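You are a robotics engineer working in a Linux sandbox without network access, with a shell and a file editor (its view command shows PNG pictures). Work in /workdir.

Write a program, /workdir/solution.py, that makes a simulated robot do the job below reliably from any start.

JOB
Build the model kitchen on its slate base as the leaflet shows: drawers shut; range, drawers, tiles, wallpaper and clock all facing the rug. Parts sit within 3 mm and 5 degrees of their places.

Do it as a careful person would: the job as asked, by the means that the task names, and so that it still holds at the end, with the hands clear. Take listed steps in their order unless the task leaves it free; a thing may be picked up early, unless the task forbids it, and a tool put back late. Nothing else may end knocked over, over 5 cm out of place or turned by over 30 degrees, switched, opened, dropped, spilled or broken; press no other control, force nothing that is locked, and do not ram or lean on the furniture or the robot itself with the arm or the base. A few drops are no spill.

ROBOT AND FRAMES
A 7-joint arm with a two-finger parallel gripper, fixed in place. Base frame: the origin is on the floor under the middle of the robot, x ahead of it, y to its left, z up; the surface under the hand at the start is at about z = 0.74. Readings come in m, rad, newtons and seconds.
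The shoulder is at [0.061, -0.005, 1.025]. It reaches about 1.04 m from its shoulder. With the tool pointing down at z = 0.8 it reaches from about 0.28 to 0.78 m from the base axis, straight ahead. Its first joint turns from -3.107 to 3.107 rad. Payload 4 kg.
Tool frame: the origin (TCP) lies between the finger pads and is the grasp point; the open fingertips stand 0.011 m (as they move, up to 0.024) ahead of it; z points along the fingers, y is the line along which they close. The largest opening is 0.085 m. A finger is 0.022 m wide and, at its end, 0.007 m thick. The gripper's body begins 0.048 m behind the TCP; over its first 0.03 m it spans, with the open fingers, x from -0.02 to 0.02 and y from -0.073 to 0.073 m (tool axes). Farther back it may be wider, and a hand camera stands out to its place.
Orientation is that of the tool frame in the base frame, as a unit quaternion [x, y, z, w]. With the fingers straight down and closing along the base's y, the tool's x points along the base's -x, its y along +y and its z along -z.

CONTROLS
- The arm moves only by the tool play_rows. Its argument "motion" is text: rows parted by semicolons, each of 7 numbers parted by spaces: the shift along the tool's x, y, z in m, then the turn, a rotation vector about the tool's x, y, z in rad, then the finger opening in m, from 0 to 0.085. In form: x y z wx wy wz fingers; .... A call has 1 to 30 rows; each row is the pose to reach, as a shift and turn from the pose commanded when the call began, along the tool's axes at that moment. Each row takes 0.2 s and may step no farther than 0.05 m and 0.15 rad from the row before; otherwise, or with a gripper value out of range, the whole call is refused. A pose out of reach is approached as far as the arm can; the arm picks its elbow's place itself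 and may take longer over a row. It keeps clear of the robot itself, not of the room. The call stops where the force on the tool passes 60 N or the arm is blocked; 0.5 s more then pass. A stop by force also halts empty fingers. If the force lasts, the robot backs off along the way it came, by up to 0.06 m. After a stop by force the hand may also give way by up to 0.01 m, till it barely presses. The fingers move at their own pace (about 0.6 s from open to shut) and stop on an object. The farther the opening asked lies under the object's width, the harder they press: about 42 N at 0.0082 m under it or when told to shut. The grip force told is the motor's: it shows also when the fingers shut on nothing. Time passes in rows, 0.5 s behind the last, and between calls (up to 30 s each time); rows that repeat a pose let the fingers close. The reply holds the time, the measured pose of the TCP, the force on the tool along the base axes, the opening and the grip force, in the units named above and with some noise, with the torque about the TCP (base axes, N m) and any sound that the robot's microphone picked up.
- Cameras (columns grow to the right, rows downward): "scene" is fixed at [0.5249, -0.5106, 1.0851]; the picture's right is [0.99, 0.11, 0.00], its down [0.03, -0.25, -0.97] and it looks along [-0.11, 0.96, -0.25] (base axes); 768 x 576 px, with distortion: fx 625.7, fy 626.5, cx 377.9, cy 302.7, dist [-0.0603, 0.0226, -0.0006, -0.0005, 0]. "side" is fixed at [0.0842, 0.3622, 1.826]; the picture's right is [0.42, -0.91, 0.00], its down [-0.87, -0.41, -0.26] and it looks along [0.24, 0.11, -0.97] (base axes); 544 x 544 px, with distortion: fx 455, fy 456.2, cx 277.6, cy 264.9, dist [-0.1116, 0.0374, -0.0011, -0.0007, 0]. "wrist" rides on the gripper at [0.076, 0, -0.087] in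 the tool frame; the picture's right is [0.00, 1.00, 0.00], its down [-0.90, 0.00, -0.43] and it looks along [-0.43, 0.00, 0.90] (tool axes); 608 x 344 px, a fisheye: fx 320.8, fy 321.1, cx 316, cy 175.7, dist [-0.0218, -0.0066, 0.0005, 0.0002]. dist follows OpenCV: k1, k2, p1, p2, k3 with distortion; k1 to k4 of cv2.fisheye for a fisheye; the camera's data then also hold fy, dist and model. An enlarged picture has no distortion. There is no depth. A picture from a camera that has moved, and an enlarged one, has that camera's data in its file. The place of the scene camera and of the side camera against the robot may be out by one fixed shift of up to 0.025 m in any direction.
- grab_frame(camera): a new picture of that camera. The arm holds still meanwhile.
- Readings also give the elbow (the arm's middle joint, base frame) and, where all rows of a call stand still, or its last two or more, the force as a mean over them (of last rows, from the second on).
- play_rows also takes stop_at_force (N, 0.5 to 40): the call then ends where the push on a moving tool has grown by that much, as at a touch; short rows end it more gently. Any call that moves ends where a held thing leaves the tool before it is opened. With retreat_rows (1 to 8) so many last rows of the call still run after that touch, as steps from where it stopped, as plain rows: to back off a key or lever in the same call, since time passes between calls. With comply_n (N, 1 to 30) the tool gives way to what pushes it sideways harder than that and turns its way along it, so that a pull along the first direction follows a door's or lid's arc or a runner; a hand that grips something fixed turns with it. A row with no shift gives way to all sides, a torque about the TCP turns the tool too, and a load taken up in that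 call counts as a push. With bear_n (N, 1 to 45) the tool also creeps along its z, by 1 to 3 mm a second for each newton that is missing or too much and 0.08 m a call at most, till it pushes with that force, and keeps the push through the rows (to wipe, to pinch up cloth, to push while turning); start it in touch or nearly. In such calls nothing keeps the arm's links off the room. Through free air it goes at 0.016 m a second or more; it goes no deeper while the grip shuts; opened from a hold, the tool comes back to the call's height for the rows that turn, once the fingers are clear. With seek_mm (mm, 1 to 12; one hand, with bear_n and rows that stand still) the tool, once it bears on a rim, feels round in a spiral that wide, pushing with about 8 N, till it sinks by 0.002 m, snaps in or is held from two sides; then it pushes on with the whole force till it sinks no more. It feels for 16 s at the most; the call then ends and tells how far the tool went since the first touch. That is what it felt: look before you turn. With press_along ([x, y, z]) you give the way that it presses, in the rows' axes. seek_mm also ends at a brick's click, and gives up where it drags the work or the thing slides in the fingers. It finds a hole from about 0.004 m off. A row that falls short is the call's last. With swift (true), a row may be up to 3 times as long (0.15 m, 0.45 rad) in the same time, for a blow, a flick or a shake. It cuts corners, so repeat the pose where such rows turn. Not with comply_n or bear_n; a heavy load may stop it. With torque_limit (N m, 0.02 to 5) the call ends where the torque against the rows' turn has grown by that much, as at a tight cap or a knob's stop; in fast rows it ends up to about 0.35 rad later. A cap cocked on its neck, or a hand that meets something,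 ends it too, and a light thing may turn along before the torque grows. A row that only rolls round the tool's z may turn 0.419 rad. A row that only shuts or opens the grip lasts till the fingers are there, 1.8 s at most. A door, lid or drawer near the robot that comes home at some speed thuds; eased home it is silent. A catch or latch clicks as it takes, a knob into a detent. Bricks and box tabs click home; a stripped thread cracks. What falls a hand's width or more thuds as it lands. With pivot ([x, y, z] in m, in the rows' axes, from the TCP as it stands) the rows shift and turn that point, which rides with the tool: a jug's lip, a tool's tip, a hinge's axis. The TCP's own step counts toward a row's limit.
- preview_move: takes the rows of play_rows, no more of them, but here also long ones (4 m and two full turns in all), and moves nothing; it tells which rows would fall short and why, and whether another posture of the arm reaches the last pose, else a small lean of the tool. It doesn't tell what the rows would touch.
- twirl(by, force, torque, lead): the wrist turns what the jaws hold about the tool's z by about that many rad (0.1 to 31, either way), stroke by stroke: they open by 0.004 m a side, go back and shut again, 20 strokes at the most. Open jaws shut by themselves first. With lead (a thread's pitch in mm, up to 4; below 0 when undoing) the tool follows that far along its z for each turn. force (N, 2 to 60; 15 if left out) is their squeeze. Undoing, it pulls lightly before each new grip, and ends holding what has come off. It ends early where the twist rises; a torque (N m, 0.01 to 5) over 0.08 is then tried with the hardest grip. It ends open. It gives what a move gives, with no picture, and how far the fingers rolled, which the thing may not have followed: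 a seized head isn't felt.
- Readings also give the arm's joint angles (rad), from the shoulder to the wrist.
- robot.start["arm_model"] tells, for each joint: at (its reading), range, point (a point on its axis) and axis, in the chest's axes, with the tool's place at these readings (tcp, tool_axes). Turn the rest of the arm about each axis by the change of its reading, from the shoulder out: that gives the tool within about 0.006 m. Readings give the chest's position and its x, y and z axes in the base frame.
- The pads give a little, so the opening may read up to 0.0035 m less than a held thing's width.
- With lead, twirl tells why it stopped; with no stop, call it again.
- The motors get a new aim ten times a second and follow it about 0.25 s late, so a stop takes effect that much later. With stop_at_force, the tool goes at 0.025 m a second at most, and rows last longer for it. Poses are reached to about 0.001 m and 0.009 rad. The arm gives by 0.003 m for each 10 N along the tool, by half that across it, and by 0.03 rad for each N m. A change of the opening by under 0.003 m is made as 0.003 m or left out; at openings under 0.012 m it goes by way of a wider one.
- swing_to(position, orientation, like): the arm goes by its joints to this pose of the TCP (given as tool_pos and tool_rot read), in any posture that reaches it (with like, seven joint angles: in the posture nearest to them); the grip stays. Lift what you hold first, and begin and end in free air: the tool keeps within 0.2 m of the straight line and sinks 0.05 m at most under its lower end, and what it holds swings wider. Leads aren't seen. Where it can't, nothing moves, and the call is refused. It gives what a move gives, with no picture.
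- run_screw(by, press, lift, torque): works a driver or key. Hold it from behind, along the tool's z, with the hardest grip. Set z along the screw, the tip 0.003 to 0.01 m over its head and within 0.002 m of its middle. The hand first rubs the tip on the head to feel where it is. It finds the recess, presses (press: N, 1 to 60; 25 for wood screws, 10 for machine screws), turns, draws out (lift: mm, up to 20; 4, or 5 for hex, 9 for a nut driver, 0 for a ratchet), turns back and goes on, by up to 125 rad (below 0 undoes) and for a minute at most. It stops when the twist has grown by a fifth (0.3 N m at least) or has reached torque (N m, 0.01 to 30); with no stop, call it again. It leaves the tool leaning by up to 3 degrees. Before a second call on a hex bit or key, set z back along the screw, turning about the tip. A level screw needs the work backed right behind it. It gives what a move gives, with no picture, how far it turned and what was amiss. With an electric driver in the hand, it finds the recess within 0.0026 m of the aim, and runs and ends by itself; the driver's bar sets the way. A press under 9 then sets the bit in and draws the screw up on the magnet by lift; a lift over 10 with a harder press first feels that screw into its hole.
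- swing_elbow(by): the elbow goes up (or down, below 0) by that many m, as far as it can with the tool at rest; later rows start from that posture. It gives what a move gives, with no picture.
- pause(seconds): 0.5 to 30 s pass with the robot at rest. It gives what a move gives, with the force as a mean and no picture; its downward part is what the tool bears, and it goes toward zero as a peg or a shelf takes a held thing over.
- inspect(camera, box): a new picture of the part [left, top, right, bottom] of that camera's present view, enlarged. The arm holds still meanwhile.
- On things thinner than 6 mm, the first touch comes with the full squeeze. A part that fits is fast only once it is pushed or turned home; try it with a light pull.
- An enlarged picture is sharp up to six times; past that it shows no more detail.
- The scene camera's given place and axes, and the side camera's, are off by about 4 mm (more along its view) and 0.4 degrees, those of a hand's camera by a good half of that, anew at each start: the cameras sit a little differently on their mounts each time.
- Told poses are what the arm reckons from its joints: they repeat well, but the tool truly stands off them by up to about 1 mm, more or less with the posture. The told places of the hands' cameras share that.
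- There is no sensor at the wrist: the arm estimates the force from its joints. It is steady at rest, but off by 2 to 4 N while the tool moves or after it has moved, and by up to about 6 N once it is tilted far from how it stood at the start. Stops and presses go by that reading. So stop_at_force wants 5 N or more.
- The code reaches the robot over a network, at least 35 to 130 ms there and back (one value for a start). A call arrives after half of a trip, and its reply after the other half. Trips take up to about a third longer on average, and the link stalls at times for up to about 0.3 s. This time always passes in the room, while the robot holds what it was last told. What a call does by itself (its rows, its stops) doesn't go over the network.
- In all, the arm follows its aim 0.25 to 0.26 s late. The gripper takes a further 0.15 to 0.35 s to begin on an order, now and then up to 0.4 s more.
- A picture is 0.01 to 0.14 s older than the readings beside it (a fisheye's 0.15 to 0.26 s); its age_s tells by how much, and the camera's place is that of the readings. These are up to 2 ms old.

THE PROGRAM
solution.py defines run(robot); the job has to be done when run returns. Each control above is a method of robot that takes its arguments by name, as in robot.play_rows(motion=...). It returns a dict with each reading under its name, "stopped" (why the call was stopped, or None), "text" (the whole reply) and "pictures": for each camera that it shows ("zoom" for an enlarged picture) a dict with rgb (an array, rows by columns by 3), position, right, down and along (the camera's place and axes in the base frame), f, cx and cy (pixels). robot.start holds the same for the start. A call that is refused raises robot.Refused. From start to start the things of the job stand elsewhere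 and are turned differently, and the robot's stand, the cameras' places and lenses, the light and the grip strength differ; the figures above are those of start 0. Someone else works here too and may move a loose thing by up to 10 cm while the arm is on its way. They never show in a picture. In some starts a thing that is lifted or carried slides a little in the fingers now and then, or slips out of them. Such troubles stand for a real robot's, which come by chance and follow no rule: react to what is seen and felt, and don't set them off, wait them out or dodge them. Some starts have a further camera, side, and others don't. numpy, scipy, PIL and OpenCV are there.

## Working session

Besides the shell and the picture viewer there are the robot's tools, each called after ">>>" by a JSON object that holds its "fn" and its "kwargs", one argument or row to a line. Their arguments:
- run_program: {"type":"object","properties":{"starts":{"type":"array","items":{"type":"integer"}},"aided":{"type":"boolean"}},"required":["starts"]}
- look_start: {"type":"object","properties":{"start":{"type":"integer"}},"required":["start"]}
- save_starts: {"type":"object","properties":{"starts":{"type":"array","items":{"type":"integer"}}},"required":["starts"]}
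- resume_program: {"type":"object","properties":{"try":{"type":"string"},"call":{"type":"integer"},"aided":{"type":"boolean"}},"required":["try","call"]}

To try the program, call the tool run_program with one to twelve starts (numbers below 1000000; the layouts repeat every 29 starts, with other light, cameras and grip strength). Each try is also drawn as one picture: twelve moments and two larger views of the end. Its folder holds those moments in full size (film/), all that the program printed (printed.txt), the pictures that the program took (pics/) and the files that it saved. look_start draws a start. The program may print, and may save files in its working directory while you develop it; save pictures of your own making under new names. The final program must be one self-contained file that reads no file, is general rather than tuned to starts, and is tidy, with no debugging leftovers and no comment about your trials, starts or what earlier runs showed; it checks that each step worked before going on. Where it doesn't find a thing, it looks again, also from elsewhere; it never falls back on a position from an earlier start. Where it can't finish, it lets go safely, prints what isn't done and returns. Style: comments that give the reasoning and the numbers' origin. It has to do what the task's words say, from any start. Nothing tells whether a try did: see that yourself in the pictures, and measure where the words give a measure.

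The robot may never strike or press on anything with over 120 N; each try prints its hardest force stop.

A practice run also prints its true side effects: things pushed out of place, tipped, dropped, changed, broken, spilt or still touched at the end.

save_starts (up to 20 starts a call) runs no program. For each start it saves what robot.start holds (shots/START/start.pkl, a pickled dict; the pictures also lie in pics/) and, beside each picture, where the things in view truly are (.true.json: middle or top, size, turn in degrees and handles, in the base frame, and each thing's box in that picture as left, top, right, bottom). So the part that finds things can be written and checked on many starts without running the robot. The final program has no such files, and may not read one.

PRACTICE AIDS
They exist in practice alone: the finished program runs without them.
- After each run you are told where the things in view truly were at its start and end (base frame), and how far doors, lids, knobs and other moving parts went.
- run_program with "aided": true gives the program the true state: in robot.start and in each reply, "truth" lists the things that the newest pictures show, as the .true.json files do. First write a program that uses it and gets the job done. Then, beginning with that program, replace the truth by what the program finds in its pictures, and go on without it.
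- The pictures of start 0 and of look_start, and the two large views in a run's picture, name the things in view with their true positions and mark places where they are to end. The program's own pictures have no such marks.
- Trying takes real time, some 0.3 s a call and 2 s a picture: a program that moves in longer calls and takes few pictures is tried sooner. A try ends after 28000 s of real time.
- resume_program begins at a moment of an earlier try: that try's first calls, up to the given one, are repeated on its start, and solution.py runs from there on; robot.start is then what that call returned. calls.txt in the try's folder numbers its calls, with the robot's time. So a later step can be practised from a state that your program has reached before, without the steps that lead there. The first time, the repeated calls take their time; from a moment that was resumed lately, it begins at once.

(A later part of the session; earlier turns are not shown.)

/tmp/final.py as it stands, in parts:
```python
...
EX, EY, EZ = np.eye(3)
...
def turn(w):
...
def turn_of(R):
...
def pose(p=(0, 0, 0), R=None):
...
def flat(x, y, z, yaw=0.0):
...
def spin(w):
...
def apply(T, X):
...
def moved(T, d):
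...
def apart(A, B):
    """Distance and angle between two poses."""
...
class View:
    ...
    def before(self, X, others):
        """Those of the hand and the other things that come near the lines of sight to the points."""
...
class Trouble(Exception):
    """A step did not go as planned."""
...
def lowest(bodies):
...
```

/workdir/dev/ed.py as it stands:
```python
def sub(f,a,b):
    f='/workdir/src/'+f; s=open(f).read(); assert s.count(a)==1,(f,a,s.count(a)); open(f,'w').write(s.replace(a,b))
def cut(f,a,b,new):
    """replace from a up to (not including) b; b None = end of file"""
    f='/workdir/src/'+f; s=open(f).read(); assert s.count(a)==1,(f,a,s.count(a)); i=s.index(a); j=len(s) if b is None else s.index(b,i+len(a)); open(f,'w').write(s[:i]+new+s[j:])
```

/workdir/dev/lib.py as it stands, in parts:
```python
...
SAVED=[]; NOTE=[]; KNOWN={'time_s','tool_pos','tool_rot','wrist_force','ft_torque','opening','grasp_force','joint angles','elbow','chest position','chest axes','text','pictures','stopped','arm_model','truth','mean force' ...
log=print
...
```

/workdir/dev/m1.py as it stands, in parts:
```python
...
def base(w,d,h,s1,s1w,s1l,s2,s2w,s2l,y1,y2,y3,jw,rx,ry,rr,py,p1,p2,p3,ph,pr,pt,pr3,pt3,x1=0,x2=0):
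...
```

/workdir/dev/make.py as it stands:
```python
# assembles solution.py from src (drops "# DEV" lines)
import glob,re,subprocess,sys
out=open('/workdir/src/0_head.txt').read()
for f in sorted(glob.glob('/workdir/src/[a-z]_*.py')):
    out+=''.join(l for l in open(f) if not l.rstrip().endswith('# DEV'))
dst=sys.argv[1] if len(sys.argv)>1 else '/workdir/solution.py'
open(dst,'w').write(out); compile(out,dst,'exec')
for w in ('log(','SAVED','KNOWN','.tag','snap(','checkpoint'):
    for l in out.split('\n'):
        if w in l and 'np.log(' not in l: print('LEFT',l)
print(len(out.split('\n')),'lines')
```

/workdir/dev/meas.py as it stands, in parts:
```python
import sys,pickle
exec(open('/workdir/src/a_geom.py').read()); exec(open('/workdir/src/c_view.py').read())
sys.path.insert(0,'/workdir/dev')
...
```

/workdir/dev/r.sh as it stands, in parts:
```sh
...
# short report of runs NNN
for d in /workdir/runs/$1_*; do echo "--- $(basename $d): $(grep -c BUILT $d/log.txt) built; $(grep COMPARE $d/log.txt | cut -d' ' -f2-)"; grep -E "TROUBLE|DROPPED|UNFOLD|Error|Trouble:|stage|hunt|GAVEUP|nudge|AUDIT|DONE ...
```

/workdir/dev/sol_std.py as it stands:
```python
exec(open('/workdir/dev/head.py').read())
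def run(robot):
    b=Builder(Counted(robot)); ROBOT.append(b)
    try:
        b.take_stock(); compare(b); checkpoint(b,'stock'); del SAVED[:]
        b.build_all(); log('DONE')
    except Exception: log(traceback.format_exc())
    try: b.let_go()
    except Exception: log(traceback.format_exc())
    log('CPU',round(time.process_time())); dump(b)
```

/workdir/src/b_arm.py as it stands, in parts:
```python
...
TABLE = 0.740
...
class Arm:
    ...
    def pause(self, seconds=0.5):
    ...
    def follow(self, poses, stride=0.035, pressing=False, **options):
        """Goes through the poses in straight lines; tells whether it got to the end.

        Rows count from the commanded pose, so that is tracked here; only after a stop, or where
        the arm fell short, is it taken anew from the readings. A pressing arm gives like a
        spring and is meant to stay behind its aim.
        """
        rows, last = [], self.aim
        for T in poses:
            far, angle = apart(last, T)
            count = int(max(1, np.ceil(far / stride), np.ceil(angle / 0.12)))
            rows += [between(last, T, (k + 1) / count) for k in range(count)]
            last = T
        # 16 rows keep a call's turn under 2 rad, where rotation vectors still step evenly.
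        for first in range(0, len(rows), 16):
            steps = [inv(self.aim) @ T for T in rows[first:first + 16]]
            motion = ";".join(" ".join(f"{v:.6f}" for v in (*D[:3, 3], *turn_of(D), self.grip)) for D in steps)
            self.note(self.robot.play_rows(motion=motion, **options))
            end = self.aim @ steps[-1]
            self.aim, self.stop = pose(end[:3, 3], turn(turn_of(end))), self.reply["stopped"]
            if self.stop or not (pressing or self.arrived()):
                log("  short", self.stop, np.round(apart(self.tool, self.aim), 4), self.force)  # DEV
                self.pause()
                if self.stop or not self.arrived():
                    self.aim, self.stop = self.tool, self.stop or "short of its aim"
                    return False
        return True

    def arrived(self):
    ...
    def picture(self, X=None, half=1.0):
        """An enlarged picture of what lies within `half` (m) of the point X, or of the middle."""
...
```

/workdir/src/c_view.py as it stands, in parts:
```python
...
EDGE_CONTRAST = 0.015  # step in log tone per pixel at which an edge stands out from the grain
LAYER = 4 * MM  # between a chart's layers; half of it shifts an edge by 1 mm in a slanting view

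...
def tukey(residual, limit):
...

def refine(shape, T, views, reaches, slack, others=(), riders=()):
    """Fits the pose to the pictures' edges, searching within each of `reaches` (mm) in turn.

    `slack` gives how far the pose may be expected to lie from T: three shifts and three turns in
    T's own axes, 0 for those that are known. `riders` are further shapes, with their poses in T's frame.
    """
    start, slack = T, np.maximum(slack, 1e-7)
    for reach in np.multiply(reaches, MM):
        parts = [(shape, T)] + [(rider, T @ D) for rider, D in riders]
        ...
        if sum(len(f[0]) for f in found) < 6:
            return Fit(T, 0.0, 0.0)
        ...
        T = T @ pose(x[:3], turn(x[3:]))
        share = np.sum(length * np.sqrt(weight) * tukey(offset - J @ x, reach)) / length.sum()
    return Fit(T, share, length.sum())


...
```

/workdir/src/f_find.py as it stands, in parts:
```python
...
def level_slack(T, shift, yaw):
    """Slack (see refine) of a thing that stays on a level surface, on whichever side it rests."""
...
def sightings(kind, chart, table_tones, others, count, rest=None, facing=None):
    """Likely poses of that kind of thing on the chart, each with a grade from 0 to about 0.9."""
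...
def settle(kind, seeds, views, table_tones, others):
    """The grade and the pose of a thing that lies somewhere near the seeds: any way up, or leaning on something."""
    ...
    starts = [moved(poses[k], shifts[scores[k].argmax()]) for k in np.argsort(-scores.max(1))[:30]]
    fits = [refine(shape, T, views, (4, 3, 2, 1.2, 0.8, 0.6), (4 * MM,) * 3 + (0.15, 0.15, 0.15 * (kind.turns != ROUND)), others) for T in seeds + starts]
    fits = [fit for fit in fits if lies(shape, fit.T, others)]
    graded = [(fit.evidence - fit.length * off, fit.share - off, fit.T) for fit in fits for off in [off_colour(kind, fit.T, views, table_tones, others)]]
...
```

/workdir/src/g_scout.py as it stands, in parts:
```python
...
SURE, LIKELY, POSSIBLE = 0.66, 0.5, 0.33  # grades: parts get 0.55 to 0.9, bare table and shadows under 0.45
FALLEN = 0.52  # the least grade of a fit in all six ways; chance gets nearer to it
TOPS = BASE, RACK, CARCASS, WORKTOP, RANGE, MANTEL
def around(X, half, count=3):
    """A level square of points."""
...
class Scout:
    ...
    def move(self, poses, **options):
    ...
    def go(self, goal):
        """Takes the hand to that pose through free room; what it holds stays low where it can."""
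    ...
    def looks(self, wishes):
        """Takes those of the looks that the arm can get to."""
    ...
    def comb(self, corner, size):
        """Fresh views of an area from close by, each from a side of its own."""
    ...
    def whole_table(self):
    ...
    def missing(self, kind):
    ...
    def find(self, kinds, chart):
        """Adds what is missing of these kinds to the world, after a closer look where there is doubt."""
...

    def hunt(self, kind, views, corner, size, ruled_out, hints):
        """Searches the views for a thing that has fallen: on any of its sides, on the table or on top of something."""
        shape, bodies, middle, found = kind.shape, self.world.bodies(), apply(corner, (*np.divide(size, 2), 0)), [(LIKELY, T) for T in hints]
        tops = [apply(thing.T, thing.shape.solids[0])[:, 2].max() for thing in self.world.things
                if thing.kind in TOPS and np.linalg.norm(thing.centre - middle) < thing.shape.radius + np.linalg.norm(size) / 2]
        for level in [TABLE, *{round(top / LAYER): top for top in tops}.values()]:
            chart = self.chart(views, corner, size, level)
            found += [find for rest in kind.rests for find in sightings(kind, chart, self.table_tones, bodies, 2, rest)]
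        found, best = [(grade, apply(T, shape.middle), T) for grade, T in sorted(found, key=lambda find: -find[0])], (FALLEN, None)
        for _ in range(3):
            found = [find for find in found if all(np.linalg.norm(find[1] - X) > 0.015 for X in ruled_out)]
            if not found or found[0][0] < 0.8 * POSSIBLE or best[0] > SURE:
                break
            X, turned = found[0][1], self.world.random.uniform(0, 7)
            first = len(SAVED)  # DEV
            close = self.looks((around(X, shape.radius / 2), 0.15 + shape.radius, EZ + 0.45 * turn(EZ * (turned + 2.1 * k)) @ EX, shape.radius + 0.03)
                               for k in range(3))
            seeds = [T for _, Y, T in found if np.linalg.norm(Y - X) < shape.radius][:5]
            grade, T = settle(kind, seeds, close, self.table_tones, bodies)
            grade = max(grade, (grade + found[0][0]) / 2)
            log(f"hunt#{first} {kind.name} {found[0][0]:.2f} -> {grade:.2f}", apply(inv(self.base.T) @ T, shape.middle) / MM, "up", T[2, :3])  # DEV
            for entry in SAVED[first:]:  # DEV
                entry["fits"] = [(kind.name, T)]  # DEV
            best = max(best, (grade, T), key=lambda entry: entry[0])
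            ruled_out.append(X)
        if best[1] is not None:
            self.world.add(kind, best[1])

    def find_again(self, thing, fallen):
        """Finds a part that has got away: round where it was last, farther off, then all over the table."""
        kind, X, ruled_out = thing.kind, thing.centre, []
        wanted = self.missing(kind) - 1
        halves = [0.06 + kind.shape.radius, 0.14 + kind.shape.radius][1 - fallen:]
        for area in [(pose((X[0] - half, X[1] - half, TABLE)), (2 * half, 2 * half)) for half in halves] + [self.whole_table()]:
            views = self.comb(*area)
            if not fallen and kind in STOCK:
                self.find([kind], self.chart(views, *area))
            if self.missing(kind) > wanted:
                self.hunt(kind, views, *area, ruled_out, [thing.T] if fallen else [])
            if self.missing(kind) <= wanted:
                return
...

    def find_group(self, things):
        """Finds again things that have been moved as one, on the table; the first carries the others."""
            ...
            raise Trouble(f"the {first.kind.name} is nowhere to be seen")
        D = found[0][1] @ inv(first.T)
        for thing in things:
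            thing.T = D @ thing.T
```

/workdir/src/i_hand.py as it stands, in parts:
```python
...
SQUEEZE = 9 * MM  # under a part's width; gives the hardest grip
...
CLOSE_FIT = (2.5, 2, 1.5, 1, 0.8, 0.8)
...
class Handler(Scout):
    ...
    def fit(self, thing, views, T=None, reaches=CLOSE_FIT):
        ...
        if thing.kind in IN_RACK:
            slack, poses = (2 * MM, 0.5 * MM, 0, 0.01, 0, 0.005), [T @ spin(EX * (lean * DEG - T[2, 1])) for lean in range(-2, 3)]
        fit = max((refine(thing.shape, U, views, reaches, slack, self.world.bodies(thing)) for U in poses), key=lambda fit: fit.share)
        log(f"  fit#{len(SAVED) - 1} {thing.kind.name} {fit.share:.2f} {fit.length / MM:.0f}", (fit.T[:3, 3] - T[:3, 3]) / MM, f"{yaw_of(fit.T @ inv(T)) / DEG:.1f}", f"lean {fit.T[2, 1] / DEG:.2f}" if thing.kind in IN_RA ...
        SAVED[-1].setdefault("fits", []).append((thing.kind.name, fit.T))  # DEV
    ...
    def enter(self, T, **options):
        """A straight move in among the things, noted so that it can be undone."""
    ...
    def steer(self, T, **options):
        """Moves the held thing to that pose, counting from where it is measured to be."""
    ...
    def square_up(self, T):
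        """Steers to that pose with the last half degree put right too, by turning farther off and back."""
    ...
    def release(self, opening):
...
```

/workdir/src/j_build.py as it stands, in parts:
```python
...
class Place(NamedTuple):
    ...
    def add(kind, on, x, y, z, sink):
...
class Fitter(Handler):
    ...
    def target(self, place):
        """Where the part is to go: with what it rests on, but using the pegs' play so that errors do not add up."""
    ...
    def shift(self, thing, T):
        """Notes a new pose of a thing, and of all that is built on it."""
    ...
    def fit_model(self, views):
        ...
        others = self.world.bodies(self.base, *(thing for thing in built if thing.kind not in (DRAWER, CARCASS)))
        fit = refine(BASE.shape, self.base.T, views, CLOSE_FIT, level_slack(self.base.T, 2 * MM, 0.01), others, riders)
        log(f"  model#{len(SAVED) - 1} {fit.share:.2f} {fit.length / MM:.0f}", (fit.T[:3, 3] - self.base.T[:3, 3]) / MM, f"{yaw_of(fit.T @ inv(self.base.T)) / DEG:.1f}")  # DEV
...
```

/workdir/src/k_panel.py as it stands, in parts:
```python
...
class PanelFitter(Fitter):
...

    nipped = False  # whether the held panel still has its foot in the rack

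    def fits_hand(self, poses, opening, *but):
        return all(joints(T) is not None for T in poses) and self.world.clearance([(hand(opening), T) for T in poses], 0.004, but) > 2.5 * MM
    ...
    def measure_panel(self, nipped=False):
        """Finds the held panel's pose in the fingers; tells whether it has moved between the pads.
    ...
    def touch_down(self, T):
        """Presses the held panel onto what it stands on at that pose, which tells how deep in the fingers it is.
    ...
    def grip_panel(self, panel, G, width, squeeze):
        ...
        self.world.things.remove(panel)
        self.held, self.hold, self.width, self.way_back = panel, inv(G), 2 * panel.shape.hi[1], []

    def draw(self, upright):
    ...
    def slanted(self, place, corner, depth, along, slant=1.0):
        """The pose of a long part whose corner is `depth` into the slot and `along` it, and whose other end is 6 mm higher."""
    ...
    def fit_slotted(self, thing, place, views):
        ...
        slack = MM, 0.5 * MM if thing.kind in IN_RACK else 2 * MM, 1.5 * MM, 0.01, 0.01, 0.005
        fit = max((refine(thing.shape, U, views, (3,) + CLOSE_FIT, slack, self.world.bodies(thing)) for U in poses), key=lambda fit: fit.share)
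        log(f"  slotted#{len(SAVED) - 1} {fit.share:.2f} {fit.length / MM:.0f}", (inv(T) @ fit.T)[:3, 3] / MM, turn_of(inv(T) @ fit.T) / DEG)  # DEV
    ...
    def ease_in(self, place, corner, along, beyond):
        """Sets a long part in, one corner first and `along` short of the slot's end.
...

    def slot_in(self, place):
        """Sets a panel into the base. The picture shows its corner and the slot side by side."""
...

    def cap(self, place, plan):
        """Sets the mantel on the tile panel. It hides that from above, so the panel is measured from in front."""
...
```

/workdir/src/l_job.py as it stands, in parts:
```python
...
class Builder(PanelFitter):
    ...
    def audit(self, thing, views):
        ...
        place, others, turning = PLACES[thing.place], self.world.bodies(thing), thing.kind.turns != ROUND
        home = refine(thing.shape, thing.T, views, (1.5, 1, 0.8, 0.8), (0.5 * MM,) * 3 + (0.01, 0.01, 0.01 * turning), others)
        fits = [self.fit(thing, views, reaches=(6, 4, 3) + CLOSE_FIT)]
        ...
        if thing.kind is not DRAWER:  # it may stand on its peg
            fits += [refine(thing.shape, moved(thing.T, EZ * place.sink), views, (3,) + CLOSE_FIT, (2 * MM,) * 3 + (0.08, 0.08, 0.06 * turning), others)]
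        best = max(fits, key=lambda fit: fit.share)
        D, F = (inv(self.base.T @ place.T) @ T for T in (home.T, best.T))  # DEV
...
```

```bash
cd /workdir; cat runs/04[0-5]_*/log.txt | grep "REPLY" | sed -E 's/^\[[0-9]+\] *//; s/[0-9]+(\.[0-9]+)?/N/g' | cut -c1-220 | sort | uniq -c | sort -rn | head; grep -h -B1 -A1 "short None" runs/04[0-5]_*/log.txt | sed 's/np.float64//g' | cut -c1-200 | head -50
```

```text
   2251 REPLY out of reach, approached as far as the arm can row N
    109 REPLY stops so far N
      9 REPLY stopped in row N the held thing left the tool; the commanded pose is now the measured one
      6 REPLY stopped in row N the force on the tool changed by as much as was asked; the commanded pose now lies on the row's line, as far along as the tool got
      3 REPLY out of reach, approached as far as the arm can row N (row N: the arm would meet the robot's body; short by N m and N rad)
      2 REPLY out of reach, approached as far as the arm can row N (row N: joint N at its end (N is at the shoulder); short by N m and N rad)
      1 REPLY stopped in row N the arm was blocked (arm near the robot's body); the commanded pose is now the measured one
      1 REPLY out of reach, approached as far as the arm can row N (row N: joint N, N at its end (N is at the shoulder); short by N m and N rad)
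      1 REPLY heard thud
[946]   low way (45, (0.159))
[957]   short None [0.02 0.02] [ 8.2 -0.1 30.4]
[958] STOP [-0.028, 0.794, -0.293, 1.311, 0.063, 1.262, 2.501] [ 0.13  0.79  0.    1.36 -0.14  1.23  2.66] [0.21 0.49 0.85 0.15 0.21 2.51] ((0.020860612246629173), (0.018518155777026375))
--
[959]   low way (38, (0.046))
[962]   short None [0.02 0.02] [-1.   0.1 -2.6]
[963] STOP [-0.15, 0.798, -0.188, 1.506, -0.068, 1.025, 2.314] [-0.04  0.76  0.    1.48 -0.21  1.08  2.43] [0.08 0.49 0.83 0.21 0.14 2.19] ((0.021155929252841578), (0.018159956438191297))
--
[273]   REPLY out of reach, approached as far as the arm can row 1 (row 1: the arm would meet the robot's body; short by 0.018 m and 0.035 rad)
[273]   short None [0.1  0.25] [-1.3 -0.6 -0.3]
[274] STOP [2.011, 0.693, 0.501, 1.881, 0.654, 0.384, -1.642] [ 1.74  0.63  0.    2.36  1.96  0.78 -2.93] [ 1.28  0.46  0.85 -0.48 -0.7  -0.58] ((0.10052691921502746), (0.2462412583549836))
--
[275]   REPLY out of reach, approached as far as the arm can row 1 (row 1: the arm would meet the robot's body; short by 0.007 m and 0.052 rad)
[275]   short None [0.06 0.48] [-1.4 -0.4 -0.4]
[276] STOP [2.011, 0.693, 0.501, 1.881, 0.654, 0.384, -1.642] [ 1.4   0.71  0.    1.42  0.26  0.98 -1.13] [ 1.28  0.56  0.88 -0.21 -0.08 -0.87] ((0.06120611528162819), (0.47523418461127254))
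--
[1572] SLID 0.72 [ 0.51  0.14 -7.55] [-0.05 -6.74  0.03]
[1573]   short None [0. 0.] [2.9 0.  9.7]
[1574] STOP [0.948, 1.192, -0.211, 1.127, -0.604, 1.25, 2.269] [ 1.04  1.18  0.    1.14 -0.79  1.32  2.37] [1.42 0.57 0.76 0.84 0.01 1.58] ((0.0041539174139956885), (0.004345125285210744))
[1574] TROUBLE the arm stopped (short of its aim)
[1576]   short None [0.01 0.01] [-0.3 -0.7 -0.3]
[1577] STOP [0.993, 1.115, -0.171, 1.196, -0.569, 1.171, 2.224] [ 1.08  1.1   0.    1.19 -0.71  1.24  2.3 ] [1.42 0.57 0.78 0.72 0.01 1.59] ((0.005335171612322502), (0.0064240842577708715))
--
[442]   fit#28 carcass 0.88 727 [-0.47 -0.18  0.  ] 0.0 
[443]   short None [0.01 0.01] [1.  0.6 1.7]
[445]   fit#29 carcass 0.86 729 [-0.01  0.25 -0.  ] 0.0 
--
[6080]   REPLY out of reach, approached as far as the arm can row 5 (row 5: joint 4 at its end (1 is at the shoulder); short by 0.032 m and 0.0 rad)
[6080]   short None [0.03 0.  ] [ 1.4  0.9 -2.3]
[6081] STOP [0.613, 1.22, -0.112, 0.04, -0.529, 1.984, 1.073] None [0.87 0.67 1.04 0.6  0.02 1.05] ((0.033568353887964725), (0.0028628891302720687))
--
[3953]   REPLY out of reach, approached as far as the arm can row 5 (row 5: joint 6 at its end (1 is at the shoulder); short by 0.012 m and 0.0 rad)
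[3953]   short None [0.01 0.01] [ 0.4 -0.2 -2.3]
[3954] STOP [-0.403, 0.874, -0.3, 0.686, 0.042, 2.054, 1.426] None [-0.23  0.49  1.04  0.16  0.46  1.49] ((0.011692793106833408), (0.0072666332641003984))
--
[6820]   REPLY out of reach, approached as far as the arm can row 3 (row 3: joint 4, 6 at its end (1 is at the shoulder); short by 0.031 m and 0.0 rad)
[6820]   short None [0.07 0.01] [ 0.1  0.  -0.3]
[6822] STOP [0.934, 1.176, 0.042, 0.07, -0.035, 2.04, 0.974] None [ 0.94  0.64  1.04 -0.    0.15  0.96] ((0.06596651972115058), (0.005495441426790868))
--
[1325]   REPLY out of reach, approached as far as the arm can row 7 (row 7: the arm would meet the robot's body; short by 0.006 m and 0.052 rad)
[1325]   short None [0.01 0.06] [ 0.7  0.4 -0.9]
[1326] STOP [1.628, 0.157, -0.229, 2.327, 0.628, 0.487, 0.098] [ 1.91  0.14  0.    2.38  0.74  0.45 -0.03] [ 1.63  0.33  0.9  -0.22 -0.34  0.89] ((0.006435057844828778), (0.06399456696565721))
--
[1663]   fit#288 tile panel 0.64 479 [-0.62  1.01 -0.01] -0.0 lean -2.97
[1664]   short None [0.   0.01] [-3.3 -5.3  1.1]
[1665] STOP [0.951, 0.74, -0.143, 1.213, 0.119, 1.237, 1.237] [1.03 0.74 0.   1.2  0.02 1.23 1.29] [ 1.02  0.57  0.91 -0.02  0.03  1.31] ((0.004632314568325577), (0.012044709358181731))
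--
[1668]   low way (37, (0.135))
[1674]   short None [0.01 0.01] [-0.8  0.4 -1. ]
[1675] STOP [1.253, 0.651, -0.056, 1.798, 0.084, 0.67, 0.63] [1.29 0.64 0.   1.8  0.02 0.68 0.7 ] [ 1.29  0.46  0.81 -0.01 -0.02  0.72] ((0.005652964002190318), (0.01662003676217165))
```

```bash
cd /workdir; cp -r src src_045; cat > /tmp/e1.py <<'EOF'
exec(open('/workdir/dev/ed.py').read())
# 1 pixel tolerance
sub('c_view.py','def refine(shape, T, views, reaches, slack, others=(), riders=()):','def refine(shape, T, views, reaches, slack, others=(), riders=(), blur=0.0):')
sub('c_view.py',"""T's own axes, 0 for those that are known. `riders` are further shapes, with their poses in T's frame.
""","""T's own axes, 0 for those that are known. `riders` are further shapes, with their poses in T's frame.
    An edge counts as found within the reach, or within `blur` pixels if that is more.
""")
sub('c_view.py',"""        share = np.sum(length * np.sqrt(weight) * tukey(offset - J @ x, reach)) / length.sum()
""","""        pixel = np.concatenate([np.linalg.norm(f[1] - view.eye, axis=1) / view.f for f, view in zip(found, itertools.cycle(views))])
        share = np.sum(length * np.sqrt(weight) * tukey(offset - J @ x, np.maximum(reach, blur * pixel))) / length.sum()
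""")
sub('c_view.py',"LAYER = 4 * MM","BLUR = 2.3  # pixels by which edges that lie close together shift each other in a soft picture\nLAYER = 4 * MM")
sub('f_find.py',"""    fits = [refine(shape, T, views, (4, 3, 2, 1.2, 0.8, 0.6), (4 * MM,) * 3 + (0.15, 0.15, 0.15 * (kind.turns != ROUND)), others) for T in seeds + starts]
""","""    slack = (4 * MM,) * 3 + (0.15, 0.15, 0.15 * (kind.turns != ROUND))
    fits = [refine(shape, T, views, (4, 3, 2, 1.2, 0.8, 0.6), slack, others, blur=BLUR) for T in seeds + starts]
""")
sub('i_hand.py',"""            slack, poses = (2 * MM, 0.5 * MM, 0, 0.01, 0, 0.005), [T @ spin(EX * (lean * DEG - T[2, 1])) for lean in range(-2, 3)]
        fit = max((refine(thing.shape, U, views, reaches, slack, self.world.bodies(thing)) for U in poses), key=lambda fit: fit.share)
""","""            slack, poses = (2 * MM, 0.5 * MM, 0, 0.01, 0, 0.005), [T] + [T @ spin(EX * (lean * DEG - T[2, 1])) for lean in range(-4, 5)]
        fit = max((refine(thing.shape, U, views, reaches, slack, self.world.bodies(thing), blur=BLUR) for U in poses), key=lambda fit: fit.share)
""")
sub('j_build.py',"level_slack(self.base.T, 2 * MM, 0.01), others, riders)","level_slack(self.base.T, 2 * MM, 0.01), others, riders, BLUR)")
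sub('k_panel.py',"(3,) + CLOSE_FIT, slack, self.world.bodies(thing)) for U in poses), key=lambda fit: fit.share)","(3,) + CLOSE_FIT, slack, self.world.bodies(thing), blur=BLUR) for U in poses),\n                  key=lambda fit: fit.share)")
sub('l_job.py',"(0.01, 0.01, 0.01 * turning), others)","(0.01, 0.01, 0.01 * turning), others, blur=BLUR)")
sub('l_job.py',"""            fits += [refine(thing.shape, moved(thing.T, EZ * place.sink), views, (3,) + CLOSE_FIT, (2 * MM,) * 3 + (0.08, 0.08, 0.06 * turning), others)]
""","""            slack = (2 * MM,) * 3 + (0.08, 0.08, 0.06 * turning)
            fits += [refine(thing.shape, moved(thing.T, EZ * place.sink), views, (3,) + CLOSE_FIT, slack, others, blur=BLUR)]
""")
# 3 sprung arm keeps its aim
sub('b_arm.py',"""        Rows count from the commanded pose, so that is tracked here; only after a stop, or where
        the arm fell short, is it taken anew from the readings. A pressing arm gives like a
        spring and is meant to stay behind its aim.
""","""        Rows count from the commanded pose, so that is tracked here; only after a stop, or where
        the arm could not reach, is it taken anew from the readings. An arm that meets something
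        gives like a spring and keeps its aim; a pressing one is meant to.
""")
sub('b_arm.py',"""                self.pause()
                if self.stop or not self.arrived():
                    self.aim, self.stop = self.tool, self.stop or "short of its aim"
                    return False
""","""                reached = not self.stop and "short by" not in self.reply["text"]
                self.pause()
                if self.stop or not self.arrived():
                    sprung = reached and np.linalg.norm(self.force) > 3.5
                    self.aim, self.stop = self.aim if sprung else self.tool, self.stop or "short of its aim"
                    return False
""")
# 4 group prior
sub('g_scout.py',"""        D = found[0][1] @ inv(first.T)
""","""        # A long thing fits nearly as well when shifted along itself, so nearness counts too.
        D = max(found, key=lambda find: find[0] - min(2 * apart(find[1], first.T)[0], 0.1))[1] @ inv(first.T)
""")
# 5 hunt
cut('g_scout.py',"    def hunt(","    def find_group(",'''    def hunt(self, kind, views, corner, size, ruled_out, hints):
        """The grade and pose of a fallen thing in the views: on any of its sides, on the table or on top of something."""
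        shape, bodies, middle, found = kind.shape, self.world.bodies(), apply(corner, (*np.divide(size, 2), 0)), [(LIKELY, T) for T in hints]
        tops = [apply(thing.T, thing.shape.solids[0])[:, 2].max() for thing in self.world.things
                if thing.kind in TOPS and np.linalg.norm(thing.centre - middle) < thing.shape.radius + np.linalg.norm(size) / 2]
        for level in [TABLE, *{round(top / LAYER): top for top in tops}.values()]:
            chart = self.chart(views, corner, size, level)
            found += [find for rest in kind.rests for find in sightings(kind, chart, self.table_tones, bodies, 2, rest)]
        found, best = [(grade, apply(T, shape.middle), T) for grade, T in sorted(found, key=lambda find: -find[0])], (0, None)
        for _ in range(3):
            found = [find for find in found if all(np.linalg.norm(find[1] - X) > 0.015 for X in ruled_out)]
            if not found or found[0][0] < 0.8 * POSSIBLE or best[0] > SURE:
                break
            X, turned = found[0][1], self.world.random.uniform(0, 7)
            first = len(SAVED)  # DEV
            close = self.looks((around(X, shape.radius / 2), 0.15 + shape.radius, EZ + 0.45 * turn(EZ * (turned + 2.1 * k)) @ EX, shape.radius + 0.03)
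                               for k in range(3))
            seeds = [T for _, Y, T in found if np.linalg.norm(Y - X) < shape.radius][:5]
            grade, T = settle(kind, seeds, close, self.table_tones, bodies)
            # A fit just where the thing was last thought to be is hardly chance.
            expected = any(np.linalg.norm(apply(T, shape.middle) - apply(U, shape.middle)) < 3 * MM and T[2, :3] @ U[2, :3] > 0.99 for U in hints)
            grade = max(grade, (grade + found[0][0]) / 2) + 0.12 * expected
            log(f"hunt#{first} {kind.name} {found[0][0]:.2f} -> {grade:.2f}", apply(inv(self.base.T) @ T, shape.middle) / MM, "up", T[2, :3])  # DEV
            for entry in SAVED[first:]:  # DEV
                entry["fits"] = [(kind.name, T)]  # DEV
            best = max(best, (grade, T), key=lambda entry: entry[0])
            ruled_out.append(X)
        return best

    def find_again(self, thing, fallen):
        """Finds a part that has got away: round where it was last, farther off, then all over the table."""
        kind, X, ruled_out, best = thing.kind, thing.centre, [], (0, None)
        wanted = self.missing(kind) - 1
        halves = [0.06 + kind.shape.radius, 0.14 + kind.shape.radius][1 - fallen:]
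        areas = [(pose((X[0] - half, X[1] - half, TABLE)), (2 * half, 2 * half)) for half in halves] + [self.whole_table()]
        for area, enough in zip(areas, FALLEN[-len(areas):]):
            views = self.comb(*area)
            if not fallen and kind in STOCK:
                self.find([kind], self.chart(views, *area))
                if self.missing(kind) <= wanted:
                    return
            best = max(best, self.hunt(kind, views, *area, ruled_out, [thing.T]), key=lambda entry: entry[0])
            if best[0] > enough:
                self.world.add(kind, best[1])
                return
        raise Trouble(f"the {kind.name} is nowhere to be seen")

''')
sub('g_scout.py',"FALLEN = 0.52  # the least grade of a fit in all six ways; chance gets nearer to it","FALLEN = 0.56, 0.54, 0.46  # the least grades of a fit in all six ways, as the search widens; chance gets up to 0.53")
# 6 slot_in
cut('k_panel.py',"    def slot_in(","    def cap(",'''    def stand(self, T):
        """Stands the held panel on the base at that pose, which tells how deep it is in the fingers, and lifts it again.

        Tells whether it stood level; if not, the push has turned it between the pads.
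        """
        panel = self.held
        self.steer(moved(T, EZ * 0.012))
        if not self.touch_down(T):
            raise Trouble(f"the {panel.kind.name} finds no footing")
        standing = self.arm.tool
        self.steer(moved(T, EZ * 0.005))
        if self.measure_panel():
            self.hold = self.hold @ pose(EZ * (T[2, 3] - lowest([(panel.shape, standing @ self.hold)])))
            return False
        far, angle = apart(inv(self.hold), self.first_grasp)
        if far > 7 * MM or angle > 6 * DEG:  # little is left of the grip, so it stands between the loose fingers while they take a new one
            log("REGRIP", far / MM, angle / DEG)  # DEV
            self.steer(T, pressing=True)
            self.release(self.width + 4 * MM)
            self.move([pose(np.r_[panel.T[:2, 3], T[2, 3]], T[:3, :3]) @ self.first_grasp], stride=0.005)
            self.grip_panel(panel, self.first_grasp, self.width, SQUEEZE)
            return False
        return True

    def slot_in(self, place):
        """Sets a panel into the base. The picture shows its corner and the slot side by side."""
        corner, views, along = np.sign(self.hold[0, 0]) * self.held.shape.hi * EX, [], -3 * MM
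        self.arm.tag = "slot"  # DEV
        behind = flat(0, 7.5 * MM, place.sink)  # on the strip of the base behind the slot

        def measure_base():
            views.append(self.picture(apply(self.target(place), 0.7 * corner + EZ * place.sink), 0.09))
            self.shift(self.base, self.fit(self.base, views).T)

        self.go(moved(self.target(place) @ behind, EZ * 0.014) @ inv(self.hold))
        self.measure_panel()
        for _ in range(6):
            measure_base()
            if self.stand(self.target(place) @ behind):
                self.square_up(self.slanted(place, corner, -0.004, along))
                measure_base()
                if not self.measure_panel():
                    self.steer(self.slanted(place, corner, -0.003, along))
                    log("  corner", apply(inv(self.target(place)) @ self.arm.tool @ self.hold, corner) / MM - corner / MM, turn_of(inv(self.target(place)) @ self.arm.tool @ self.hold) / DEG)  # DEV
                    return self.ease_in(place, corner, along, 1.8 * MM)
            self.enter(moved(self.arm.aim, EZ * 0.008))
        raise Trouble(f"the {self.held.kind.name} keeps sliding in the fingers")

''')
sub('k_panel.py',"""        self.held, self.hold, self.width, self.way_back = panel, inv(G), 2 * panel.shape.hi[1], []
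""","""        self.held, self.hold, self.width, self.way_back, self.first_grasp = panel, inv(G), 2 * panel.shape.hi[1], [], G
""")
sub('k_panel.py',"""    nipped = False  # whether the held panel still has its foot in the rack
""","""    nipped = False  # whether the held panel still has its foot in the rack
    first_grasp = None  # the tool's pose on the held panel before any sliding
""")
EOF
python3 /tmp/e1.py && python3 -c "exec(open('/workdir/dev/lib.py').read())" && echo ok; grep -n "way_back" src/k_panel.py
```

```text
ok
98:            self.way_back.append(self.arm.aim)
124:        self.held, self.hold, self.width, self.way_back, self.first_grasp = panel, inv(G), 2 * panel.shape.hi[1], [], G
170:            self.way_back += [self.arm.aim] + way[:-1]
178:        self.way_back, self.nipped = [], False
240:        D, self.way_back = self.swing(side, angle), []
```

```bash
cd /workdir; python3 - <<'EOF'
exec(open('/workdir/dev/ed.py').read())
sub('k_panel.py',"""        self.steer(moved(T, EZ * 0.005))
        if self.measure_panel():""","""        self.steer(moved(T, EZ * 0.005))
        self.way_back = []
        if self.measure_panel():""")
EOF
cp dev/sol_std.py solution.py
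python3 dev/make.py /workdir/view/final.py; free -m
```

```text
2726 lines
               total        used        free      shared  buff/cache   available
Mem:            3984         358        3292          13         577        3625
Swap:              0           0           0
```

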